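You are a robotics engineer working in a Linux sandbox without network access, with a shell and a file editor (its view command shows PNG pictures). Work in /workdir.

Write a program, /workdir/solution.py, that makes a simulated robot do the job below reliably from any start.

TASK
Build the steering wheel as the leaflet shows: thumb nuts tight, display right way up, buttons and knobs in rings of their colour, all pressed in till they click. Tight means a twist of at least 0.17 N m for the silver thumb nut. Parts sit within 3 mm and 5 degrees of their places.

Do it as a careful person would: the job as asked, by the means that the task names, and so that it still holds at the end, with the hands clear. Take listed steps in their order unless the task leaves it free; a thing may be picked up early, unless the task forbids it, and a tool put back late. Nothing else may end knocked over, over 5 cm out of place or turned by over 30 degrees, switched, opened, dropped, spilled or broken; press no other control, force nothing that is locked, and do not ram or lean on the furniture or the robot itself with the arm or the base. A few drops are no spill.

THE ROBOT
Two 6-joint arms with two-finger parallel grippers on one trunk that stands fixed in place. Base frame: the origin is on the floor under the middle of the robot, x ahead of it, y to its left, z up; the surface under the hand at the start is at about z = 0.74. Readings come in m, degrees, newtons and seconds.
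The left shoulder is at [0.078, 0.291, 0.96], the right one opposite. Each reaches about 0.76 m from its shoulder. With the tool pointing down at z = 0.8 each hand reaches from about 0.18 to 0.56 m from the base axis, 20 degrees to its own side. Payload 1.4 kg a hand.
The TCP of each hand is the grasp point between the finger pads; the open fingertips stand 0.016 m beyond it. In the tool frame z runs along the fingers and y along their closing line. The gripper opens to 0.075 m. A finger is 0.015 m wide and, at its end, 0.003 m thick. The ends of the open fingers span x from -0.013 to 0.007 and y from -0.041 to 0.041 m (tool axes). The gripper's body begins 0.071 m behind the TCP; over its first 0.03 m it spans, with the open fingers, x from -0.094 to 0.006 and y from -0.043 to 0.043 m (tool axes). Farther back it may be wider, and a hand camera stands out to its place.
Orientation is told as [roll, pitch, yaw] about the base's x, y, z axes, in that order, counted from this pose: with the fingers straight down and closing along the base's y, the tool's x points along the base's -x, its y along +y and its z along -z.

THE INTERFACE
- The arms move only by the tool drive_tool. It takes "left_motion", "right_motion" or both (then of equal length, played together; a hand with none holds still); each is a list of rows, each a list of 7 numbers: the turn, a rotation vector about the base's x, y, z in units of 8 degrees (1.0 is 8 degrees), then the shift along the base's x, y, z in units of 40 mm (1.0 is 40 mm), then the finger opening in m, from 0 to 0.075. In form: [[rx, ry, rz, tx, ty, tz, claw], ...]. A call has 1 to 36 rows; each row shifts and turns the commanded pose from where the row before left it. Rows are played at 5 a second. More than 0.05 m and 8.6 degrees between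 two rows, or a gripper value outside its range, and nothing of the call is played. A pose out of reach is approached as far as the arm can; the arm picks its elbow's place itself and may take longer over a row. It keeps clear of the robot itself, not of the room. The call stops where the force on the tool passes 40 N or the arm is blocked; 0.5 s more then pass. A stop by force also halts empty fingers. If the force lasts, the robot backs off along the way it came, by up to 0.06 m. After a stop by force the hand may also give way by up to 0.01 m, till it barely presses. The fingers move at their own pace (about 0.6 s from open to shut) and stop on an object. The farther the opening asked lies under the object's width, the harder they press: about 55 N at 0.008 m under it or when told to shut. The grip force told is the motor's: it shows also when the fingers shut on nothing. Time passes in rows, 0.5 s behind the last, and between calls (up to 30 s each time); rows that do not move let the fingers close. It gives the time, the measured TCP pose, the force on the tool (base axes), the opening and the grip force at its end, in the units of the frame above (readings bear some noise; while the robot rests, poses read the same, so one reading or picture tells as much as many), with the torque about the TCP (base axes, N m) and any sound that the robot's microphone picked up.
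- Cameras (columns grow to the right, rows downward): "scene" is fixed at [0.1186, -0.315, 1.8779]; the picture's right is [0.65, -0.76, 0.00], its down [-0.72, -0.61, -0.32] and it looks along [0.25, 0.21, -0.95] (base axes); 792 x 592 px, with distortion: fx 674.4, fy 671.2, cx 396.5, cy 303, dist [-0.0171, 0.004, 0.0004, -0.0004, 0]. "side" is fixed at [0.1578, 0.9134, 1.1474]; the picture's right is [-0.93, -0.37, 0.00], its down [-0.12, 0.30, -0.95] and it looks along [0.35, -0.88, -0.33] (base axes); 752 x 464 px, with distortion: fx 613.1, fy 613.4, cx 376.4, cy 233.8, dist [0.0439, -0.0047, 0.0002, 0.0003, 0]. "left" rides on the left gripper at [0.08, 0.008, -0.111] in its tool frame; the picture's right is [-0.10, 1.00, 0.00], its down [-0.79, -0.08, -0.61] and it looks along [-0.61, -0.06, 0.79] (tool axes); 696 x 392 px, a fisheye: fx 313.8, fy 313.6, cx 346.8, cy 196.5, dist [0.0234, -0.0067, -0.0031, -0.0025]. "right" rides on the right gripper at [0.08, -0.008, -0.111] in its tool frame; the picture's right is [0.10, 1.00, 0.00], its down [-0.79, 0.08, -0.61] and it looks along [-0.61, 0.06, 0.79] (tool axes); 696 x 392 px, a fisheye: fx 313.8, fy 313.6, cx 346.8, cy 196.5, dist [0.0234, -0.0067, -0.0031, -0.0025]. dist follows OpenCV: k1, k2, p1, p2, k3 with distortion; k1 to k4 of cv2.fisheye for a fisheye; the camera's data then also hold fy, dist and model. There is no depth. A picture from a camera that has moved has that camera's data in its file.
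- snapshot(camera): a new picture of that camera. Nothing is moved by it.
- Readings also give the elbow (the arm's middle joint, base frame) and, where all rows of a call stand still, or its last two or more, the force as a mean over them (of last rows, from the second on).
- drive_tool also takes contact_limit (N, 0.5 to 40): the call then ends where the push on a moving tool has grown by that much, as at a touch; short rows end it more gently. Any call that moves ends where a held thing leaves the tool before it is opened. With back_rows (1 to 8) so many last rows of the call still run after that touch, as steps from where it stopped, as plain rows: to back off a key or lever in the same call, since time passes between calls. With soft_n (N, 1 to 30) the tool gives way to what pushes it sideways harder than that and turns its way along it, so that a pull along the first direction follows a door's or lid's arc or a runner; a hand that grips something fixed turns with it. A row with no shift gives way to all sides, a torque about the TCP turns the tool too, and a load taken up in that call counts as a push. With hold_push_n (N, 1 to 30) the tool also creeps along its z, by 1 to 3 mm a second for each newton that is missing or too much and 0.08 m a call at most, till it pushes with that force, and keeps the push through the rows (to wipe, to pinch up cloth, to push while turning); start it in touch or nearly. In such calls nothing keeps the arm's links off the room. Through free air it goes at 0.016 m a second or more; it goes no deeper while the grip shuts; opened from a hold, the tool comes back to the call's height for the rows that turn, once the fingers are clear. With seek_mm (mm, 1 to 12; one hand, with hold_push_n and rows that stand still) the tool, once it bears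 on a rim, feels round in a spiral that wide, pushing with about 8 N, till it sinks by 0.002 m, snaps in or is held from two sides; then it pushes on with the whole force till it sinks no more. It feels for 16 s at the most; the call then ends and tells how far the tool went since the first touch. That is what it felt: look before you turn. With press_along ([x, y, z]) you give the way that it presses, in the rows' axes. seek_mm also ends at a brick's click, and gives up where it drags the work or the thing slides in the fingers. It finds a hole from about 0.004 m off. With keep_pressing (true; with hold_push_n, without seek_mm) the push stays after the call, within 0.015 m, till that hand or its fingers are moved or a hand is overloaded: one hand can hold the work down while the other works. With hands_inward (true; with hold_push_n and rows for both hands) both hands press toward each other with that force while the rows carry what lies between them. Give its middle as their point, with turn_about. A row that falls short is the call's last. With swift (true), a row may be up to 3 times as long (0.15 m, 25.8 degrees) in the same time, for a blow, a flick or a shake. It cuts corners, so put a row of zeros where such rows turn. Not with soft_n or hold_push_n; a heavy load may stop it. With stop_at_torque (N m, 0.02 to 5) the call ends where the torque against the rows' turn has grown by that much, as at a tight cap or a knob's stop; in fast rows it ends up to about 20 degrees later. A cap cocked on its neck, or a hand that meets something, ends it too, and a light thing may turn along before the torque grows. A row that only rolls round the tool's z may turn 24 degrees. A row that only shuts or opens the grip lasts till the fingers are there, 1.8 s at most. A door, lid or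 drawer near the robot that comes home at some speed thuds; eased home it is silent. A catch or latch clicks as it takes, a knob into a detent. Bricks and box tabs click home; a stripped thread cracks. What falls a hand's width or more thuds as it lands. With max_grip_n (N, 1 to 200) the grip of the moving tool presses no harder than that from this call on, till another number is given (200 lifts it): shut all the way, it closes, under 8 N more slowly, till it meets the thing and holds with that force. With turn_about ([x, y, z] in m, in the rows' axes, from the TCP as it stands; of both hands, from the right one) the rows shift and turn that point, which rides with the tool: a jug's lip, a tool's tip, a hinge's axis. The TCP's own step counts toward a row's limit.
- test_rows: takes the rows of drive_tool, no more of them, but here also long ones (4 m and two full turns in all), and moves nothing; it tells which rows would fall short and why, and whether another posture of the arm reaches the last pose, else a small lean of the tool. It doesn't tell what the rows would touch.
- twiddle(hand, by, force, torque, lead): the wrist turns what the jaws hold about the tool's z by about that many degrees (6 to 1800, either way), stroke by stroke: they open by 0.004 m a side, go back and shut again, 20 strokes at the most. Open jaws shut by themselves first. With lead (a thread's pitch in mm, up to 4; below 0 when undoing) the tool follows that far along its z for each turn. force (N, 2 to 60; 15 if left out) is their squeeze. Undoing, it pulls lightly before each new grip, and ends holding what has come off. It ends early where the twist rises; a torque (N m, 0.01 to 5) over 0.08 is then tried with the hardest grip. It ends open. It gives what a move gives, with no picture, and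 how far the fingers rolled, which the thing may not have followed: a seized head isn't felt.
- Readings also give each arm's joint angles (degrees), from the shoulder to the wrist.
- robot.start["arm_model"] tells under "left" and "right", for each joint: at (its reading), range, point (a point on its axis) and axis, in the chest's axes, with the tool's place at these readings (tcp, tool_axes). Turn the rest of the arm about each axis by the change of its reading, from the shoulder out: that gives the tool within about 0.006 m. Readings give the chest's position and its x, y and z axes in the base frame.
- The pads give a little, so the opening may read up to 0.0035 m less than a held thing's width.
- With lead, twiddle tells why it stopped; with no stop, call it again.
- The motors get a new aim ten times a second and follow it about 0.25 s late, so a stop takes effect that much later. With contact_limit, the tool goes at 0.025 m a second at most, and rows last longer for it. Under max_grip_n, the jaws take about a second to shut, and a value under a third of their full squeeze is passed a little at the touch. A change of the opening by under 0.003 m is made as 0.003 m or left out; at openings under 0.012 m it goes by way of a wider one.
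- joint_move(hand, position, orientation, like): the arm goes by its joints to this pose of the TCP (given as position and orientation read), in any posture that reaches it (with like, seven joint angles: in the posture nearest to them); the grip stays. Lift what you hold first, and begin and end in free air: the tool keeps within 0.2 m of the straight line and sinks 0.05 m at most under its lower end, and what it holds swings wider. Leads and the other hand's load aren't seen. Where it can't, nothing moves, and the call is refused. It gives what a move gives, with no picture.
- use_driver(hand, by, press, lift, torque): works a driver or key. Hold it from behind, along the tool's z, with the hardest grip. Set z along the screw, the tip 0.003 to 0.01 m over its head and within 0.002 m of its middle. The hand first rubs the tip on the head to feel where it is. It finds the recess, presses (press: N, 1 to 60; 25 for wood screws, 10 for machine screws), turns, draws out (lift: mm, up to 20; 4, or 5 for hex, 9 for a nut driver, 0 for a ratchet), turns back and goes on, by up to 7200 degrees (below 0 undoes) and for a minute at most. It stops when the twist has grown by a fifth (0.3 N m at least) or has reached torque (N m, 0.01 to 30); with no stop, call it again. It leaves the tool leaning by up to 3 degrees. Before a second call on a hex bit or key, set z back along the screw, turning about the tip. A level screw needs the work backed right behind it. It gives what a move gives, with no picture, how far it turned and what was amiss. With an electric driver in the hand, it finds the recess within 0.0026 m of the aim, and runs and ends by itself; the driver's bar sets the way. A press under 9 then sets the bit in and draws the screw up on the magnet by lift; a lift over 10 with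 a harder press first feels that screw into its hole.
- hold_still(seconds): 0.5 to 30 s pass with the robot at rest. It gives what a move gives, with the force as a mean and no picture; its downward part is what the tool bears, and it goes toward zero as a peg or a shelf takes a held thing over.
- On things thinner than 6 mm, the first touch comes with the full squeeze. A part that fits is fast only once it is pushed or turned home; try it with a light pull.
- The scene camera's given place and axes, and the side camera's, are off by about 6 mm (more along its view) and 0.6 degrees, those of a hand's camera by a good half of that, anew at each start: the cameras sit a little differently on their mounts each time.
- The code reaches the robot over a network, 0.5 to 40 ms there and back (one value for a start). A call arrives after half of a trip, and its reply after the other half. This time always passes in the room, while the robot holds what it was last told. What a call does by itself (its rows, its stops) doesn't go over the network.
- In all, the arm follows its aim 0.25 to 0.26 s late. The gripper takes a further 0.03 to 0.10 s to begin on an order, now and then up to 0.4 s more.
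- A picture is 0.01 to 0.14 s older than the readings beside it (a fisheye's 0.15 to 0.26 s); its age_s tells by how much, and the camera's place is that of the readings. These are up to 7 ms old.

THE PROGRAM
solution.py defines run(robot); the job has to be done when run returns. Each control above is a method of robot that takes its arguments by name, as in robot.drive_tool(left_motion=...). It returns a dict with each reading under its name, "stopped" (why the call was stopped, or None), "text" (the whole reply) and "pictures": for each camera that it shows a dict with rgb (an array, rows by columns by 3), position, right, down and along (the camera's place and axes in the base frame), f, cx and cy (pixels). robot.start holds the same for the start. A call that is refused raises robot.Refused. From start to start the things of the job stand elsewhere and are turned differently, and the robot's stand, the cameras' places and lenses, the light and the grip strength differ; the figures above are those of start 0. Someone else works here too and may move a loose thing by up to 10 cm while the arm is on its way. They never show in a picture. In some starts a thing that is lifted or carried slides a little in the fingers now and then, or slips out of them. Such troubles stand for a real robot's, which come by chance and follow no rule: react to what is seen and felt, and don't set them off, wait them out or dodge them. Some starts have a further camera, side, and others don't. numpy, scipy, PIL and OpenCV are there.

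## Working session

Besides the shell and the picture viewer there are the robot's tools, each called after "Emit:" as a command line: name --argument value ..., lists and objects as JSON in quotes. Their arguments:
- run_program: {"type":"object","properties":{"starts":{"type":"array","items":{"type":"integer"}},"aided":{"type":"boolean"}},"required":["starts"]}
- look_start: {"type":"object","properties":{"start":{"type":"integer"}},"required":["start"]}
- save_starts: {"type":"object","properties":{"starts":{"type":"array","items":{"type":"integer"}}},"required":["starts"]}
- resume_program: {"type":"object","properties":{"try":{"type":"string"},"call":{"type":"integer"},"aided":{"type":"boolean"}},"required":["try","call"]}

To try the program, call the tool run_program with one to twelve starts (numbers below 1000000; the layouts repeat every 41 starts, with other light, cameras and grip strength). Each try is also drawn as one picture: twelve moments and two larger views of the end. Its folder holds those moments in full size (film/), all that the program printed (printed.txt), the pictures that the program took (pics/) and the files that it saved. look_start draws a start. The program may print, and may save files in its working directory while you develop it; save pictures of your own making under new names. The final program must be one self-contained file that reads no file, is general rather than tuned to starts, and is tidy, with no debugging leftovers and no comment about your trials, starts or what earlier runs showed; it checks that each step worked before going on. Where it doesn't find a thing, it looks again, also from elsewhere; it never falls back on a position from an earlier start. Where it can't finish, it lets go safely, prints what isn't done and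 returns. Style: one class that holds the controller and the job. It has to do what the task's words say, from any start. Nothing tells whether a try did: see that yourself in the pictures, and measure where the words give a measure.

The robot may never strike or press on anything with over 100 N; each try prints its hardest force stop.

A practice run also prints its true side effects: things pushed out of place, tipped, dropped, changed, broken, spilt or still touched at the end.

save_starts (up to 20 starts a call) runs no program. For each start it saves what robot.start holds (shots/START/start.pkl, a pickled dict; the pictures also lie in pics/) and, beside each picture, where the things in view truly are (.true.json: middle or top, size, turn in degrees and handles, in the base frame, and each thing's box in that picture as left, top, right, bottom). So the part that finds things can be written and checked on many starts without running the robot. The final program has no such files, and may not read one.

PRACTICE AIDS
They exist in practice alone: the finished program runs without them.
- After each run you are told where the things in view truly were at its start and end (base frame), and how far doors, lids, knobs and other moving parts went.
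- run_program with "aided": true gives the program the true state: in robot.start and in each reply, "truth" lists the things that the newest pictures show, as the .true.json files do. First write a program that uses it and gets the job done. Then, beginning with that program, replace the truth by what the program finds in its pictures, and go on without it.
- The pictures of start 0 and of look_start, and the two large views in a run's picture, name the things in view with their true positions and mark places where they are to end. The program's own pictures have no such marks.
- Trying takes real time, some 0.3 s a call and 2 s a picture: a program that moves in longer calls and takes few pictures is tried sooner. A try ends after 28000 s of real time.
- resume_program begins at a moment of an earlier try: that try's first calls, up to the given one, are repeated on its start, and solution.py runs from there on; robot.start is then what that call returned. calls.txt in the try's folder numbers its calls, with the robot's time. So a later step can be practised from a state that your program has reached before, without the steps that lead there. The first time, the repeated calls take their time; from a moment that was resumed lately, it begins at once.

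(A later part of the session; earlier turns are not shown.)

```bash
cd /workdir; cat src/p8_job.py
```

```text
    # ------------------------------------------------------------ moving

    def angles_for(self, hand, T):
        """The joint readings for a true pose; rather than stretch the elbow straight, the tool leans a little."""
        outward = spin("z", heading(T[:3, 3] - shoulder_of(hand)))
        leans = pose(carry(T, PAD)) @ outward @ spin("y", -np.arange(0, 12, 0.2)) @ outward.T @ pose(-carry(T, PAD))
        angles = self.read_angles(hand, leans @ T)
        return angles[np.argmax(np.minimum(angles[:, 2], LOWEST_ANGLES[2] + 0.02))]

    def told_for(self, hand, T):
        return arm_pose(hand, self.angles_for(hand, T))[0]

    def drive(self, hand, path, trust=0.0, **options):
        """Plays a row for each of these read poses. Trust says how far the reading at the end tells where the arm rests."""
        steps = np.array([step_between(A, B) for A, B in zip([self.aim[hand], *path], path)])
        rows = np.column_stack([np.degrees(steps[:, 3:]) / 8, steps[:, :3] / 0.04, np.full(len(path), self.opening[hand])])
        self.parked.discard(hand)
        for first in range(0, len(rows), 36):
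            self.take_reading(self.robot.drive_tool(**{hand + "_motion": rows[first:first + 36].tolist()}, **options))
            if self.reading["stopped"] or any("out of reach" in key for key in self.reading):
                trust = 1.0
                break
        self.aim[hand] = nudge(path[-1], trust * step_between(path[-1], told_tool(self.reading, hand)))
        if self.held and self.held["hand"] == hand and self.reading[hand + "_grip_width"] < 0.55 * self.held["width"]:
            name = self.held["part"]["name"]
            self.let_go(self.where(name))
            self.known.discard(name)
            raise Trouble(f"the {name} slipped out of the fingers")
        return self.reading

    def glide(self, hand, T, pace=0.12, trust=0.7, **options):
        """Goes straight to a true pose; pace is the share of a full row that each row may take."""
        step = step_between(self.aim[hand], self.told_for(hand, T))
        path = [nudge(self.aim[hand], share * step) for share in eased(row_length(step) / pace)]
        return self.drive(hand, path + path[-1:], trust, **options)

    def sink(self, hand, T, pace=0.12):
        """Glides down to a true pose, but no farther than to a firm touch."""
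        return self.glide(hand, T, pace, contact_limit=15)

    def obstacles(self, but=()):
        boxes = list(self.blocks)
        for name in sorted(self.known - set(but)):
            if self.carrier[name] is None:
                boxes += boxes_of(self.things[name]["shape"], self.where(name))
        return boxes

    def spikes(self):
        return carry(self.where("jig"), self.things["jig"]["spikes"]) if "jig" in self.known else np.zeros((1, 3))

    def gap_to_robot(self, hand, poses, points):
        """How far these points on the tool stay off the robot, truly and as its readings have it."""
        told = arm_pose(hand, self.read_angles(hand, poses))[0]
        return np.minimum(clearance(poses, points, ROBOT_BOXES, 0.03), clearance(told, points, ROBOT_BOXES, 0.03))

    def travel(self, hand, T):
        """Goes to a true pose by way of the joints, rising and swinging out as far as it takes to clear everything."""
        points = np.concatenate(gripper_points(self.opening[hand]))
        if self.held and self.held["hand"] == hand:
            part = self.held["part"]
            points = np.concatenate([points, carry(self.value[part["name"]], corners_of(part["shape"])[::3])])
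        boxes, ends = self.obstacles(), np.array([self.tool(hand), T])
        best, floor = None, ends[:, 2, 3].min()
        for height, bulge in itertools.product(np.arange(floor, max(floor + 0.01, 1.02), 0.02), (0.0, 0.06)):
            raised = [self.angles_for(hand, shift(z=max(height - end[2, 3], 0.0)) @ end) for end in ends]
            halfway = self.true_arm(hand, np.mean(raised, 0))[0]
            halfway[:2, 3] += bulge * unit(halfway[:3, 3] - shoulder_of(hand))[:2]
            corners = np.array([self.angles[hand], raised[0], self.read_angles(hand, halfway), raised[1], self.angles_for(hand, T)])
            corners[1:] = np.clip(corners[1:], LOWEST_ANGLES + 0.02, HIGHEST_ANGLES - 0.02)
            legs = [np.linspace(a, b, int(np.degrees(abs(b - a)).max() / 3) + 2)[1:] for a, b in zip(corners, corners[1:])]
            crossing = self.true_arm(hand, np.concatenate([corners[1:2], *legs[1:3]]))[0]
            gap = min(clearance(crossing, points, boxes).min(), lowest(crossing, points).min() - TABLE,
                      gap_to_spikes(crossing, self.opening[hand], self.spikes()).min(),
                      self.gap_to_robot(hand, crossing, points).min() * 3)
            if best is None or gap > best[0] + 1 * MM:
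                best = gap, legs
            if gap > 0.025:
                break
        way = [self.aim[hand], *arm_pose(hand, np.concatenate(best[1]))[0]]
        steps = [step_between(A, B) for A, B in zip(way, way[1:])]
        ends = np.cumsum([row_length(step) for step in steps])
        places = np.interp(eased(ends[-1] / 0.9) * ends[-1], np.r_[0, ends], np.arange(len(way)))
        path = [nudge(way[index], (place - index) * steps[index])
                for place, index in zip(places, np.minimum(places.astype(int), len(steps) - 1))]
        if self.drive(hand, path + path[-1:], 0.4)["stopped"]:
            raise Trouble("the arm was stopped on its way")

    def grasp(self, hand, opening):
        self.opening[hand] = min(opening, WIDE_OPEN)
        return self.drive(hand, [self.aim[hand]])[hand + "_grip_width"]

    def park(self, hand):
        if hand not in self.parked:
            self.travel(hand, tool_pose((0.17, 0.56 * side_of(hand), 0.97), 70 * side_of(hand), 8))
            self.parked.add(hand)

    def rise(self, hand, height, pace=0.4):
        self.glide(hand, shift(z=height) @ self.tool(hand), pace)

    def push(self, hand, force, rows=6, **options):
        """Presses straight down with this force."""
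        return self.drive(hand, [self.aim[hand]] * rows, 1.0, hold_push_n=force, press_along=[0, 0, -1], **options)

    def touch_down(self, hand, distance):
        """Comes to rest gently on what lies about this far below."""
        floor, rows = self.tool(hand)[2, 3] - distance - 0.012, int(distance / 0.003) + 4
        for _ in range(10):
            height = self.tool(hand)[2, 3]
            self.push(hand, 3, rows)
            rows = 6
            if not floor < self.tool(hand)[2, 3] < height - 1.5 * MM:
                return

    def press(self, hand, most):
        """Presses straight down from a touch, ever harder until a click or this force, and lets up again.
        The wrist is soft, so each joint is aimed beyond its place by as much as it gives under that force."""
        start, clicks = self.aim[hand], self.clicks
        angles = arm_angles(hand, start)
        give = -GIVE * joint_effects(arm_pose(hand, angles)[1], carry(start, PAD))[2]
        for force in range(6, most + 1, 6):
            self.drive(hand, arm_pose(hand, angles + np.outer((force - 3, force, force), give))[0])
            if self.clicks > clicks or self.reading["stopped"]:
                break
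        step = step_between(self.aim[hand], start)
        self.drive(hand, [nudge(self.aim[hand], share * step) for share in eased(row_length(step) / 0.5)], 1.0)

    # ------------------------------------------------------------ planning

    def ease(self, hand, poses, openings, boxes):
        """How easily the hand takes each of these poses: 1 with room to spare, below 0 not at all."""
        room = np.minimum(*(joint_room(self.read_angles(hand, shift(z=rise) @ poses)) for rise in (0.0, 0.035)))
        result = np.minimum(room / 16, 1.0)
        sizes = np.round(np.broadcast_to(openings, len(poses)) / 0.003)
        for size in np.unique(sizes[result > 0]):
            chosen = (result > 0) & (sizes == size)
            tools, (tips, shanks, body) = poses[chosen], gripper_points(size * 0.003)
            finger_gap = np.minimum.reduce([clearance(shift(z=3 * MM) @ tools, tips, boxes, 0.005), lowest(tools, tips) - TABLE + 3 * MM,
                                            clearance(tools, shanks, boxes, 0.005), lowest(tools, shanks) - TABLE + 1 * MM])
            body_gap = np.minimum.reduce([clearance(tools, body, boxes, 0.016), lowest(tools, body) - TABLE,
                                          gap_to_spikes(tools, size * 0.003, self.spikes()) - 3 * MM, self.gap_to_robot(hand, tools, body)])
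            result[chosen] = np.minimum.reduce([result[chosen], finger_gap / 0.004, body_gap / 0.015])
        return result

    def costs(self, hand, places, ways, boxes, spare=SPARE, least=0.1):
        """What it costs to hold a part at each place in each of these ways, with the fingers open by spare more."""
        poses = (places[:, None] @ ways["poses"]).reshape(-1, 4, 4)
        ease = self.ease(hand, poses, opening_for(poses, np.tile(ways["widths"], len(places)), spare), boxes)
        cost = 1.5 * (1 - ease) ** 2 + 0.06 * abs(arm_angles(hand, poses)[:, 5]) + np.where(ease > least, 0.0, np.inf)
        return cost.reshape(len(places), len(ways["poses"]))

    def taking_costs(self, hand, part, places, ways, boxes):
        """The same for a part's own holds, which are made for a part that stands level or for a round one that lies."""
        suits = np.where(ways["lying"], lies(part, places)[:, None], places[:, 2:3, 2] > 0.97)
        return np.where(suits, self.costs(hand, places, ways, boxes) + ways["fault"], np.inf)

    def seats(self, part):
        return self.seat_of(part) @ spin("z", part["turns"])

    def seating_costs(self, hand, part, ways, boxes):
        """What it costs to seat a part in each of its turns and each of these ways."""
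        raised = {**ways, "poses": shift(z=overhang(ways)) @ ways["poses"]}
        engages = (ways["poses"][:, 2, 2] < -0.22) & (overhang(ways) < part["depth"] - 1.5 * MM)
        return np.where(engages, self.costs(hand, self.seats(part), raised, boxes, 0.008, 0.22), np.inf)

    def assembly(self, part):
        """Boxes around all that is built before a part's turn."""
        earlier = self.parts[:[item["name"] for item in self.parts].index(part["name"])]
        return [box for item in earlier if item["kind"] != part["kind"] or item["kind"] == "plate"
                for box in boxes_of(item["shape"], self.seat_of(item))]

    def free_places(self, part):
        """Poses on bare bench, among the other things and in reach, in which a part may be laid down."""
        points, corners = GRID[::6, ::6].reshape(-1, 3), corners_of(part["shape"])
        size = np.linalg.norm(corners[:, :2], axis=1).max()
        boxes = self.obstacles([part["name"]]) + self.assembly(self.parts[-1]) + ROBOT_BOXES
        room = cv2.distanceTransform(self.bare.astype(np.uint8), cv2.DIST_L2, 5)[::6, ::6].ravel() * GRID_STEP
        room = np.minimum(room, clearance(pose(points), np.zeros((1, 3)), boxes, 0.2))
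        reach = np.min([abs(np.linalg.norm((points - shoulder_of(hand))[:, :2], axis=1) - 0.33) for hand in HANDS], axis=0)
        merit = np.where((room > 0.022 + 0.3 * size) & (reach < 0.25), np.minimum(room - size, 0.045) - reach / 10, -np.inf)
        rests = [part["rests"][index] for index in part["lay"]]
        if is_round(part) and self.resting(part)[2, 2] < -0.5:
            rests.append(shift(z=2 * MM) @ rests[1] @ spin("y", 13))
        rests = [spin("z", yaw) @ rest for rest in rests for yaw in ((0,) if is_round(part) and not lies(part, rest) else range(0, 360, 20))]
        places = []
        while len(places) < 24 * len(rests) and merit.max() > -np.inf:
            point = points[merit.argmax()]
            places += [pose(point) @ rest for rest in rests]
            merit[np.linalg.norm(points - point, axis=1) < 0.055] = -np.inf
        places = np.array(places).reshape(-1, 4, 4)
        return places[clearance(places, np.concatenate([corners, corners / 2]), boxes) > 0.014]

    def stopovers(self, part, boxes):
        """Free places for a part, and what it costs to bring it from each to its seat, with one more stop at most."""
        places, ways, tables = self.free_places(part), part["holds"], []
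        for hand in HANDS:
            seating, useful = self.seating_costs(hand, part, ways, boxes).min(0), ways["lying"].copy()
            for cost in (seating + ways["fault"], ways["fault"] + 0.3 * self.random.random(len(seating))):
                useful[np.argsort(cost)[:40]] = True
            tables.append((self.taking_costs(hand, part, places, some(ways, useful), boxes), seating[useful]))
        taking, seating = (np.concatenate(column, -1) for column in zip(*tables))
        onward = (taking + (taking + seating).min(1, keepdims=True)).min(0, initial=np.inf) + DETOUR
        return places, (taking + np.minimum(seating, onward)).min(1) + DETOUR

    def plan(self, part, aside, favourite=None):
        """The hand and the hold to take a part with, for its seat or for a place from which it is easier to; None if there is none."""
        T, now = self.resting(part), self.obstacles([part["name"]])
        later, options = now + self.assembly(part) * aside, []

        def offer(hand, ways, costs, straight):
            costs = costs + 0.3 * (favourite == other(hand))
            for failed_hand, failed in self.failed_holds[part["name"]]:
                costs += 0.8 * (failed_hand == hand) * (np.linalg.norm((T @ ways["poses"] - failed) * (1, 1, 1, 30), axis=(1, 2)) < 0.7)
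            if len(costs):
                options.append({**some(ways, costs.argmin()), "hand": hand, "cost": costs.min(), "straight": straight})

        def cheapest():
            return min(options, key=lambda option: option["cost"], default={"cost": np.inf})

        taking = {hand: self.taking_costs(hand, part, T[None], part["holds"], now)[0] for hand in HANDS}
        for hand in HANDS * (not aside):
            offer(hand, part["holds"], taking[hand] + self.seating_costs(hand, part, part["holds"], now).min(0), True)
        if cheapest()["cost"] > DETOUR + 0.4 and min(costs.min() for costs in taking.values()) < np.inf:
            places, remaining = self.stopovers(part, later)
            for hand in HANDS:
                best = np.argsort(taking[hand])[:min(60, np.isfinite(taking[hand]).sum())]
                laying = self.costs(hand, places, some(part["holds"], best), later) + remaining[:, None]
                offer(hand, some(part["holds"], best), taking[hand][best] + laying.min(0, initial=np.inf), False)
        if cheapest()["cost"] > 2.2 and "core" in part:
            ways = rough_holds(part, T, top_under(T[:3, 3], self.tops())[0])
            for hand in HANDS:
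                offer(hand, ways, self.costs(hand, T[None], ways, now)[0] + ways["fault"] + 2.0, False)
        return cheapest() if cheapest()["cost"] < np.inf else None

    def plan_load(self, aside):
        """Where to take the held part: a free place, or None for its seat."""
        hand, part = self.held["hand"], self.held["part"]
        way, boxes = self.load_way(), self.obstacles() + self.assembly(part) * aside
        straight = self.seating_costs(hand, part, way, boxes).min() if self.held["square"] and not aside else np.inf
        if straight < 1.0:
            return None
        places, remaining = self.stopovers(part, boxes)
        laying = self.costs(hand, places, way, boxes)[:, 0] + np.minimum(remaining, 9.0)
        if min(straight, laying.min(initial=np.inf)) == np.inf:
            raise Trouble(f"the {part['name']} is held askew")
        return None if straight < laying.min(initial=np.inf) else places[laying.argmin()]

    def plan_drag(self, part):
        """The hand, its first pose and its way for dragging a part, and where that part will end as it trails behind."""
        T, boxes, corners = self.resting(part), self.obstacles([part["name"]]), corners_of(part["shape"])
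        top, long = np.r_[self.centre(part)[:2], carry(T, corners)[:, 2].max()], is_long(part)
        rim = (carry(T, halo(*part["top"][:2], -8)) - top) * (1, 1, 0) if "top" in part and T[2, 2] > 0.9 else np.zeros((1, 3))
        rim, drags, options = rim * 0.03 / max(abs(rim).max(), 0.03), [], []
        for angle, length, share in itertools.product(range(0, 360, 15), (0.03, 0.05, 0.07), (1, -1 if long else 0.4)):
            move = carry(spin("z", angle), (length, 0, 0))
            lead = share * (unit(T[:3, 0] * (1, 1, 0)) * 0.028 if long else rim[np.argmax(rim @ move)])
            tail, path = top - lead, []
            for spot in np.linspace(top + lead, top + lead + move, 8):
                tail = spot - unit(spot - tail) * 2 * np.linalg.norm(lead)
                path.append(pose(spot) @ spin("z", long * (heading(spot - tail) - heading(lead))) @ pose(-top - lead) @ T)
            gaps = clearance(np.array(path), corners, boxes, 0.004)
            if gaps.min() >= gaps[0] and unit(lead) @ unit(move) > -0.4:
                for hand in HANDS:
                    out = (path[-1][:3, 3] - shoulder_of(hand)) * (1, 1, 0)
                    effort = abs(np.linalg.norm(out) - 0.35) + 0.07 * long * abs(unit(out) @ path[-1][:3, 1])
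                    drags.append((effort + 0.01 * self.random.random(), hand, top + lead, move, path[-1]))
        leans = touching(tool_pose((0, 0, 0), *combinations(range(0, 360, 15), range(-20, 51, 10), range(-70, 71, 10))))
        for effort, hand, spot, move, end in sorted(drags, key=lambda drag: drag[0])[:24]:
            costs = self.costs(hand, pose(np.linspace(spot, spot + move, 3)), {"poses": leans, "widths": np.zeros(len(leans))}, boxes, 0.0)
            costs = costs.max(0) + leans[:, 2, 2]
            options.append((costs.min() + 30 * effort, hand, pose(spot) @ leans[costs.argmin()], move, end))
        best = min(options, key=lambda option: option[0], default=[np.inf])
        if best[0] == np.inf:
            raise Trouble(f"no hand reaches the {part['name']}")
        return best[1:]

    def load_way(self):
        return one_way(inverse(self.value[self.held["part"]["name"]]), self.held["width"])

    def is_hemmed_in(self, part):
        """Whether what is built before a part's turn would cover it or make it hard to take."""
        gone = [item["name"] for item in self.parts if item["kind"] != part["kind"]] + [part["name"]]
        now, built, T = self.obstacles(gone), self.assembly(part), self.resting(part)
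        rough = rough_holds(part, T, top_under(T[:3, 3], self.tops())[0]) if "core" in part else some(part["holds"], [])

        def easiest(boxes):
            return min(np.r_[self.taking_costs(hand, part, T[None], part["holds"], boxes)[0],
                             self.costs(hand, T[None], rough, boxes)[0] + rough["fault"] + DETOUR].min() for hand in HANDS)

        return clearance(T[None], corners_of(part["shape"]), built)[0] < 0.002 or easiest(now + built) >= max(easiest(now) + 0.3, 1.0)
```

```bash
cd /workdir; cat src/p9_steps.py
```

```text
    # ------------------------------------------------------------ taking and laying down

    def locate(self, part, aside):
        """Looks closely at a part with the hand that is to take it, and gives the plan for that."""
        if part["name"] not in self.known:
            self.search([part])
        if part["name"] not in self.known:
            raise Trouble(f"the {part['name']} is nowhere to be seen")
        way, looked = self.plan(part, aside), []
        hand = way["hand"] if way else min(HANDS, key=lambda hand: np.linalg.norm(self.centre(part) - shoulder_of(hand)))
        while hand not in looked:
            looked.append(hand)
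            self.take_turn(hand)
            self.inspect(hand, part)
            way = self.plan(part, aside, hand)
            hand = way["hand"] if way else hand
        self.take_turn(hand)
        return way

    def approach(self, hand, name, hold, opening):
        """Brings the tool to just over a pose on a thing, looking at that thing on the way down."""
        def above(height):
            T = self.resting(self.things[name]) @ hold
            return pose(height * unit(UP - T[2, 1] * T[:3, 1])) @ T

        self.opening[hand] = min(opening, WIDE_OPEN)
        self.travel(hand, above(0.045))
        for height in (0.022, 0.011):
            if not self.see(hand, name):
                raise Trouble(f"the {name} does not show under the fingers")
            self.sink(hand, above(height), 0.15)
        return above

    def hover(self, hand, T, point):
        """Creeps up to a true pose until this point on the tool is over its place, and gives the step that is left there."""
        for _ in range(3):
            self.sink(hand, T, 0.05)
            miss = step_between(self.tool(hand) @ pose(point), T @ pose(point))
            if np.linalg.norm(miss[:2]) < 1 * MM:
                break
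        return miss

    def pick(self, part, way):
        """Takes a part in the planned way, lifts it and sees how it sits in the fingers."""
        name, hand, hold = part["name"], way["hand"], self.resting(part) @ way["poses"]
        opening = float(opening_for(hold, way["widths"]))
        self.failed_holds[name].append((hand, hold))
        above = self.approach(hand, name, way["poses"], opening)
        self.sink(hand, above(0.0))
        if self.tool(hand)[2, 3] > above(0.007)[2, 3]:
            raise Trouble(f"the fingers met something beside the {name}")
        source, width = self.resting(part), self.grasp(hand, 0.0)
        in_hand = inverse(self.tool(hand)) @ source
        if not 0.8 * part["holds"]["widths"].min() - 1 * MM < width < 1.1 * way["widths"] + 3 * MM:
            self.grasp(hand, opening)
            raise Trouble(f"the fingers did not shut on the {name}")
        self.believe(name, in_hand, spread_of(1.5, 1.5, 1.5, 2, 3, 2), hand)
        self.overturned.discard(name)
        self.held = {"hand": hand, "part": part, "width": width, "source": source, "taken at": self.tool(hand), "square": False}
        if source[2, 3] > TABLE + 0.018 and "blocks" in part:
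            self.blocks.append(box_around(carry(source, at_height(part["blocks"], 0) * MM), heading(source[:3, 0])))
        self.rise(hand, 0.035, 0.3)
        self.held["width"] = self.reading[hand + "_grip_width"]
        view, square = self.snap(hand), squared(part, in_hand, self.held["width"])
        if square is not None:
            to_beat = -1.0 if alike(part, in_hand, square) else self.measure(view, name)["merit"] - 0.1
            self.believe(name, square, spread_of(1.5, 1.0, 1.5, 1.5, 3, 1.5), hand)
            self.held["square"] = self.measure(view, name)["merit"] > to_beat
        if not self.held["square"]:
            self.believe(name, in_hand, spread_of(1.5, 1.5, 1.5, 3, 3, 3), hand)
        self.observe(view, name, SLIDE if self.held["square"] else spread_of(3, 3, 3, 12, 12, 12))
        self.failed_holds[name].pop()
        self.clicked.discard(name)
        under_robot = ROBOT_FRONT + 0.015 - carry(self.where(name), corners_of(part["shape"]))[:, 0].min()
        if under_robot > 0:
            self.glide(hand, shift(under_robot) @ self.tool(hand), 0.3)

    def drag(self, part):
        """Draws a part that no hand can take into easier reach, with the shut fingers on its top."""
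        name, T = part["name"], self.resting(part)
        hand, start, move, end = self.plan_drag(part)
        self.take_turn(hand)
        above = self.approach(hand, name, inverse(T) @ start, 0.0)
        self.hover(hand, shift(z=5 * MM) @ above(0.0), PAD)
        self.touch_down(hand, 0.005)
        self.glide(hand, pose(1.15 * move) @ self.tool(hand), 0.1, 1.0, hold_push_n=5, press_along=[0, 0, -1])
        self.rise(hand, 0.04)
        self.believe(name, end, spread_of(20, 20, 3, 5, 5, 20))

    def load_at(self, T, height=0.0):
        """The tool's pose that puts the held part this high over the pose T."""
        return shift(z=height) @ T @ inverse(self.value[self.held["part"]["name"]])

    def let_go(self, T):
        """The held part is at T from now on."""
        self.believe(self.held["part"]["name"], T, spread_of(3, 3, 3, 3, 3, 5), anchor=self.held["hand"] + " fingers")
        self.held = None

    def release(self, T):
        hand, width = self.held["hand"], self.held["width"]
        self.let_go(T)
        self.grasp(hand, width + 0.011)
        self.rise(hand, 0.04)

    def lay_down(self, place):
        """Sets the held part down at this pose, by feel."""
        hand, name = self.held["hand"], self.held["part"]["name"]
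        self.travel(hand, self.load_at(place, 0.03))
        self.observe(self.snap(hand), name, SLIDE)
        self.sink(hand, self.load_at(place, 0.012))
        self.touch_down(hand, 0.012)
        self.release(place)

    # ------------------------------------------------------------ seating

    def see_base(self, view):
        return self.observe(view, self.base(), spread_of(0.6, 0.6, 0.3, 0.2, 0.2, 0.5))

    def look_at_work(self, hand):
        """Measures the held part and the work in one view, and tells whether the work showed."""
        view, name = self.snap(hand), self.held["part"]["name"]
        self.loosen(name, spread_of(0.2, 0.1, 0.2, 0.2, 0.4, 0.2))
        self.observe(view, name, SLIDE)
        return self.see_base(view)

    def height_over_seat(self):
        """How high the held part is over its seat, as read and as seen; the arm may be bent by a load, so nothing is learnt."""
        hand, part = self.held["hand"], self.held["part"]
        value, spread = dict(self.value), self.spread.copy()
        read = step_between(self.seat_of(part), self.where(part["name"]))
        self.loosen(hand + " play", np.eye(6) * PLAY ** 2)
        self.look_at_work(hand)
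        seen = step_between(self.seat_of(part), self.where(part["name"]))
        self.value, self.spread = value, spread
        return (read[2] + seen[2]) / 2 if np.linalg.norm(seen[:2]) < 8 * MM else np.inf

    def insert(self):
        """Brings the held part over its seat and lets it find its way in."""
        hand, part, clicks = self.held["hand"], self.held["part"], self.clicks
        name, depth, plate = part["name"], part["depth"], part["kind"] == "plate"
        proud = 0.0 if plate else max(part["proud"], overhang(self.load_way())[0])
        twist = spin("z", part["turns"][self.seating_costs(hand, part, self.load_way(), self.obstacles()).argmin()])

        def above(height):
            """A leaning tool slides forward when it touches, so it aims a little short."""
            T = self.load_at(self.seat_of(part) @ twist, depth + height)
            return shift(*-4 * MM * T[:2, 2] * np.linalg.norm(T[:2, 2])) @ T

        def is_in(share):
            return self.clicks > clicks or self.height_over_seat() < proud + share * (depth - proud)

        top = max(0.04, self.seat_of(part)[2, 3] + 0.085 - (above(0.0) @ self.value[hand + " camera"])[2, 3])
        self.travel(hand, above(top))
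        self.brought.add(name)
        for width in (5, 7, 9):
            seen = self.look_at_work(hand)
            for height in (top / 2, 0.009):
                self.sink(hand, above(height), 0.15)
                seen |= self.look_at_work(hand)
            if not seen:
                self.distrust(hand)
                raise Trouble(f"the seat of the {name} does not show")
            aside = shift(*self.random.normal(0, 1.3 * MM, 2) * (plate and width > 5))
            miss = self.hover(hand, aside @ above(0.004), self.value[name][:3, 3])
            if np.linalg.norm(miss[:2]) > 4 * MM or np.linalg.norm(miss[3:]) > math.radians(9):
                raise Trouble(f"the {name} cannot be brought over its seat")
            self.touch_down(hand, depth - proud + 0.004)
            if is_in(0.35):
                return
            self.push(hand, 8, 2, seek_mm=width)
            if is_in(0.4 if plate else 0.55):
                return
            self.push(hand, 2)
            self.rise(hand, max(above(0.7 * top)[2, 3] - self.tool(hand)[2, 3], 0.005), 0.15)
        raise Trouble(f"the {name} does not go in")

    def seat(self):
        """Seats the held part, tries to press it home at once, and lets it go."""
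        hand, part, clicks = self.held["hand"], self.held["part"], self.clicks
        self.insert()
        if part["kind"] in CLICKING and self.clicks == clicks:
            self.press(hand, 30)
        if self.clicks > clicks:
            self.clicked.add(part["name"])
        self.push(hand, 2)
        self.release(self.where(part["name"]))
        return hand

    def seen_at_seat(self, hand, part):
        """How far a part is seen from its seat, in the room's axes; None where it does not show there."""
        view = self.snap(hand)
        self.see_base(view)
        view["camera"], seat = self.where(hand + " camera"), self.seat_of(part)
        screens, doubt = self.screens(view, part["name"]), spread_of(0.6, 0.6, 4, 1.5, 1.5, 1)
        fits = [fit_shape(view, part["shape"], seat, doubt, screens, 6, shift(z=z) @ seat) for z in np.arange(0, 0.013, 0.003)]
        fits = [fit for fit in fits if fit["share"] > part["shows"] and fit["count"] > 15 and fit["pose"][2, 3] > seat[2, 3] - 4.5 * MM]
        return step_between(seat, max(fits, key=lambda fit: fit["share"])["pose"]) if fits else None

    def confirm(self, hand, part):
        """Counts a part as seated if it is seen down at its seat, from where the hand is or from elsewhere; gives its height there."""
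        name = part["name"]
        self.seated.pop(name, None)
        self.known.add(name)
        self.believe(name, self.seat_of(part), spread_of(0.5, 0.5, 0.3, 0.15, 0.15, 1), anchor=self.base())
        for yaw in (None, 50, -50):
            if yaw is not None:
                self.look_at(hand, self.seat_of(part)[:3, 3], yaw, 20, 0.17 + np.linalg.norm(corners_of(part["shape"]), axis=1).max())
            off = self.seen_at_seat(hand, part)
            if off is not None and off[2] < part["proud"] + 3 * MM:
                self.seated[name] = off[2]
                return off[2]
        raise Trouble(f"the {name} does not sit at its seat")

    def press_home(self, part):
        """Presses on a seated part with the shut fingers until it clicks, and gives the hand that did."""
        point, clicks = self.seat_of(part)[:3, 3] + corners_of(part["shape"])[:, 2].max() * UP, self.clicks
        leans = touching(tool_pose((0, 0, 0), *combinations(ANY_TURN, range(-12, 51, 6))))
        way = {"poses": leans, "widths": np.zeros(len(leans))}
        costs = {hand: self.costs(hand, pose([point + 4 * MM * UP]), way, self.obstacles(), 0.0)[0] + 3 * leans[:, 2, 2]
                 + 0.2 * (hand in self.parked) for hand in HANDS}
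        hand = min(HANDS, key=lambda hand: costs[hand].min())
        if costs[hand].min() == np.inf:
            raise Trouble(f"no hand can press the {part['name']}")
        on_base = inverse(self.where(self.base())) @ pose(point) @ leans[costs[hand].argmin()]
        self.take_turn(hand)
        self.approach(hand, self.base(), on_base, 0.0)
        self.touch_down(hand, 0.011)
        if self.clicks == clicks:
            self.press(hand, 54)
        if self.clicks > clicks:
            self.clicked.add(part["name"])
        self.rise(hand, 0.045)
        return hand

    # ------------------------------------------------------------ tightening

    def plan_strokes(self, part):
        """The hand, its hold on a nut that is on its stud, and the yaw about which it can turn that nut and by how much."""
        boxes, options = self.obstacles([part["name"]]), []
        for hand, hold in itertools.product(HANDS, holds([((0, 0), 0, 22, 0)], [5.5], range(2, 57, 4))["poses"]):
            place = pose(self.seat_of(part)[:3, 3])
            yaws = heading(place[:3, 3] - shoulder_of(hand)) + np.arange(-115, 116, 5)
            free = self.ease(hand, place @ spin("z", yaws) @ hold, 0.036, boxes) > 0.4
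            for good, run in itertools.groupby(zip(yaws, free), lambda pair: pair[1]):
                span = [yaw for yaw, _ in run]
                merit = min(span[-1] - span[0], 180) + 200 * -hold[2, 2] - 30 * (hand in self.parked)
                if good and span[-1] - span[0] >= 20:
                    options.append((merit, hand, hold, np.mean(span), min(span[-1] - span[0], 180) / 2))
        if not options:
            raise Trouble(f"no hand can turn the {part['name']}")
        return max(options, key=lambda option: option[0])[1:]

    def tighten(self, part):
        """Runs a nut down stroke by stroke, and tightens it until it holds well over the twist that is asked."""
        name, to_go = part["name"], self.seated[part["name"]] / MM * 360
        if to_go < 2 * 360 and name not in self.efforts:
            del self.seated[name]
            self.overturned.add(name)
            raise Trouble(f"the {name} went on upside down")
        hand, hold, middle, most = self.plan_strokes(part)
        rate = 14 * min(1.0, 0.1 / (0.06 + 0.22 * np.linalg.norm(hold[:2, 2])))
        squeeze, yaw, turned, tight = 0.018, middle, 0.0, False

        def at(angle):
            return pose(self.seat_of(part)[:3, 3]) @ spin("z", angle) @ hold

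        def swing(start, end, opening, wait, pace=rate, trust=0.0, **options):
            """Turns the hand about the nut; open fingers go a little higher, clear of the clamp plate."""
            self.opening[hand] = opening
            shares = np.r_[np.zeros(wait), eased(abs(end - start) / pace), [1.0, 1.0] * (trust > 0)]
            lifts = np.where(np.arange(len(shares)) < len(shares) - 2, 4 * MM * (trust > 0), 0.0)
            path = [self.told_for(hand, shift(z=lift) @ at(start + share * (end - start))) for share, lift in zip(shares, lifts)]
            self.drive(hand, path, trust, swift=True, **options)
            return (start + end) / 2 + wrap(heading(self.tool(hand)[:3, 1]) - heading(at((start + end) / 2)[:3, 1]))

        def twists(opening, enough=np.inf):
            """The greatest twist at the wrist after any of some short steps."""
            steps, found = middle + np.linspace(1, -1, 5) * min(20, most), []
            swing(yaw, steps[0], 0.036, 2, trust=0.4)
            for start, end in zip(steps, steps[1:]):
                reached = swing(start, end, opening, 3 * (not found), 5)
                found.append(self.reading[hand + "_torque"][2])
                if found[-1] > enough:
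                    break
            return reached, max(found)

        def holds_the_nut():
            return self.reading[hand + "_grip_width"] > 0.0193 and self.reading[hand + "_gripper_force"] > 5

        self.take_turn(hand)
        self.approach(hand, self.base(), inverse(self.where(self.base())) @ at(yaw), 0.036)
        self.sink(hand, at(yaw))
        yaw, idle = twists(0.036)
        self.efforts.append(name)
        while turned < to_go + 4.5 * 360 and not tight:
            half = most if turned > 80 else min(most, 25)
            swing(yaw, middle + half, 0.036, 2, trust=0.4)
            yaw = swing(middle + half, middle - half, squeeze, 2, stop_at_torque=0.24)
            turned += max(middle + half - yaw, 20)
            if self.reading[hand + "_grip_width"] < squeeze + 0.5 * MM and not holds_the_nut():
                break
            squeeze += np.clip((self.reading[hand + "_gripper_force"] - 24) * 0.07 * MM, -0.5 * MM, 0.5 * MM)
            if self.reading["stopped"] or turned > min(to_go, 6.3 * 360):
                yaw, twist = twists(squeeze - 3.5 * MM, idle + 0.3)
                tight = twist > idle + 0.3 and holds_the_nut()
        self.grasp(hand, 0.036)
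        self.rise(hand, 0.04)
        if self.confirm(hand, part) > 3 * MM or not tight:
            raise Trouble(f"the {name} is not tight")

    # ------------------------------------------------------------ the job

    def recover(self):
        """Gets the hands clear, and lays down what they hold: at a free place, or else where it was taken."""
        for hand in HANDS:
            if hand not in self.parked:
                self.rise(hand, 0.04)
        if self.held:
            try:
                place = self.plan_load(True)
            except Trouble:
                place = self.held["source"]
                if self.costs(self.held["hand"], place[None], self.load_way(), [], 0.0, -0.3).min() == np.inf:
                    place = self.held["taken at"] @ self.value[self.held["part"]["name"]]
            self.lay_down(place)

    def set_down(self):
        """Sets the held part down on whatever is under it."""
        for _ in range(2):
            self.touch_down(self.held["hand"], 0.08)
        self.release(self.where(self.held["part"]["name"]))

    def attempt(self, action, *arguments):
        """Tells whether an action went without trouble."""
        try:
            action(*arguments)
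        except (Trouble, self.robot.Refused) as trouble:
            print(f"Trouble: {trouble}.")
            return False
        return True

    def advance(self, part, aside):
        """Moves a part on by one step: within reach, to a better place, or to its seat and fast."""
        name = part["name"]
        if name not in self.seated:
            way = self.locate(part, aside)
            if np.linalg.norm(self.where(name)[:3, 3] - self.seat_of(part)[:3, 3]) < part["proud"] + 3 * MM and name not in self.overturned:
                hand = min(HANDS, key=lambda hand: hand in self.parked)
            elif way is None:
                return self.drag(part)
            else:
                self.pick(part, way)
                place = self.plan_load(aside)
                if place is not None:
                    return self.lay_down(place)
                hand = self.seat()
            self.confirm(hand, part)
        if part["kind"] == "nut":
            self.tighten(part)
        elif part["kind"] in CLICKING and name not in self.clicked:
            height = self.confirm(self.press_home(part), part)
            self.efforts.append(name)
            if name not in self.clicked and (self.efforts.count(name) < 3 or height > 1 * MM):
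                raise Trouble(f"the {name} did not click")
        self.done.append(name)

    def work_on(self, part, aside=False):
        """Advances a part and tells whether that went well; if not, gets ready for another try."""
        went_well = self.attempt(self.advance, part, aside)
        if not went_well and not any(self.attempt(self.recover) for _ in range(3)) and self.held:
            self.set_down()
        return went_well

    def survey(self):
        self.search(self.fixtures + self.parts)
        if "jig" not in self.known:
            raise Trouble("the jig is nowhere to be seen")
        corners = np.concatenate([carry(self.where(name), corners_of(self.things[name]["shape"])) for name in self.known])
        among = np.zeros(self.bare.shape, np.uint8)
        cv2.fillConvexPoly(among, cv2.convexHull(((corners - GRID[0, 0])[:, :2] / GRID_STEP).astype(np.int32)), 1)
        self.bare &= among > 0

    def fit(self, parts):
        """Fits the parts of one step, in any order; one that gives trouble waits for the others."""
        waiting = [(part, 18) for part in parts if part["name"] not in self.done]
        while waiting:
            part, patience = waiting.pop(0)
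            went_well = self.work_on(part)
            if part["name"] not in self.done and patience > 0:
                waiting.insert(0 if went_well else len(waiting), (part, patience - (1 if went_well else 2)))
            elif part["name"] not in self.done and part["kind"] == "plate":
                raise Trouble(f"the {part['name']} could not be fitted")

    def check_over(self):
        """Looks at the pressed parts once more; one that is not at its seat is not done."""
        for part in self.parts:
            if part["kind"] in CLICKING and part["name"] in self.done:
                hand = min(HANDS, key=lambda hand: hand in self.parked)
                if not self.attempt(self.confirm, hand, part):
                    self.done.remove(part["name"])

    def build(self):
        self.survey()
        for part in self.parts[1:]:
            for _ in range(4):
                if part["name"] not in self.known or not self.is_hemmed_in(part):
                    break
                self.work_on(part, aside=True)
        for _, step in itertools.groupby(self.parts, lambda part: part["name"] if part["kind"] == "plate" else part["kind"]):
            self.fit(step)
        self.check_over()
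        self.fit(self.parts)

    def run(self):
        self.attempt(self.build)
        if self.held:
            self.attempt(self.set_down)
        for hand in HANDS:
            if not self.attempt(self.park, hand):
                self.attempt(self.rise, hand, 0.1)
        missing = [part["name"] for part in self.parts if part["name"] not in self.done]
        print("Not done: " + ", ".join(missing) + "." if missing else "The steering wheel is built.")


def run(robot):
    WheelBuilder(robot).run()
```

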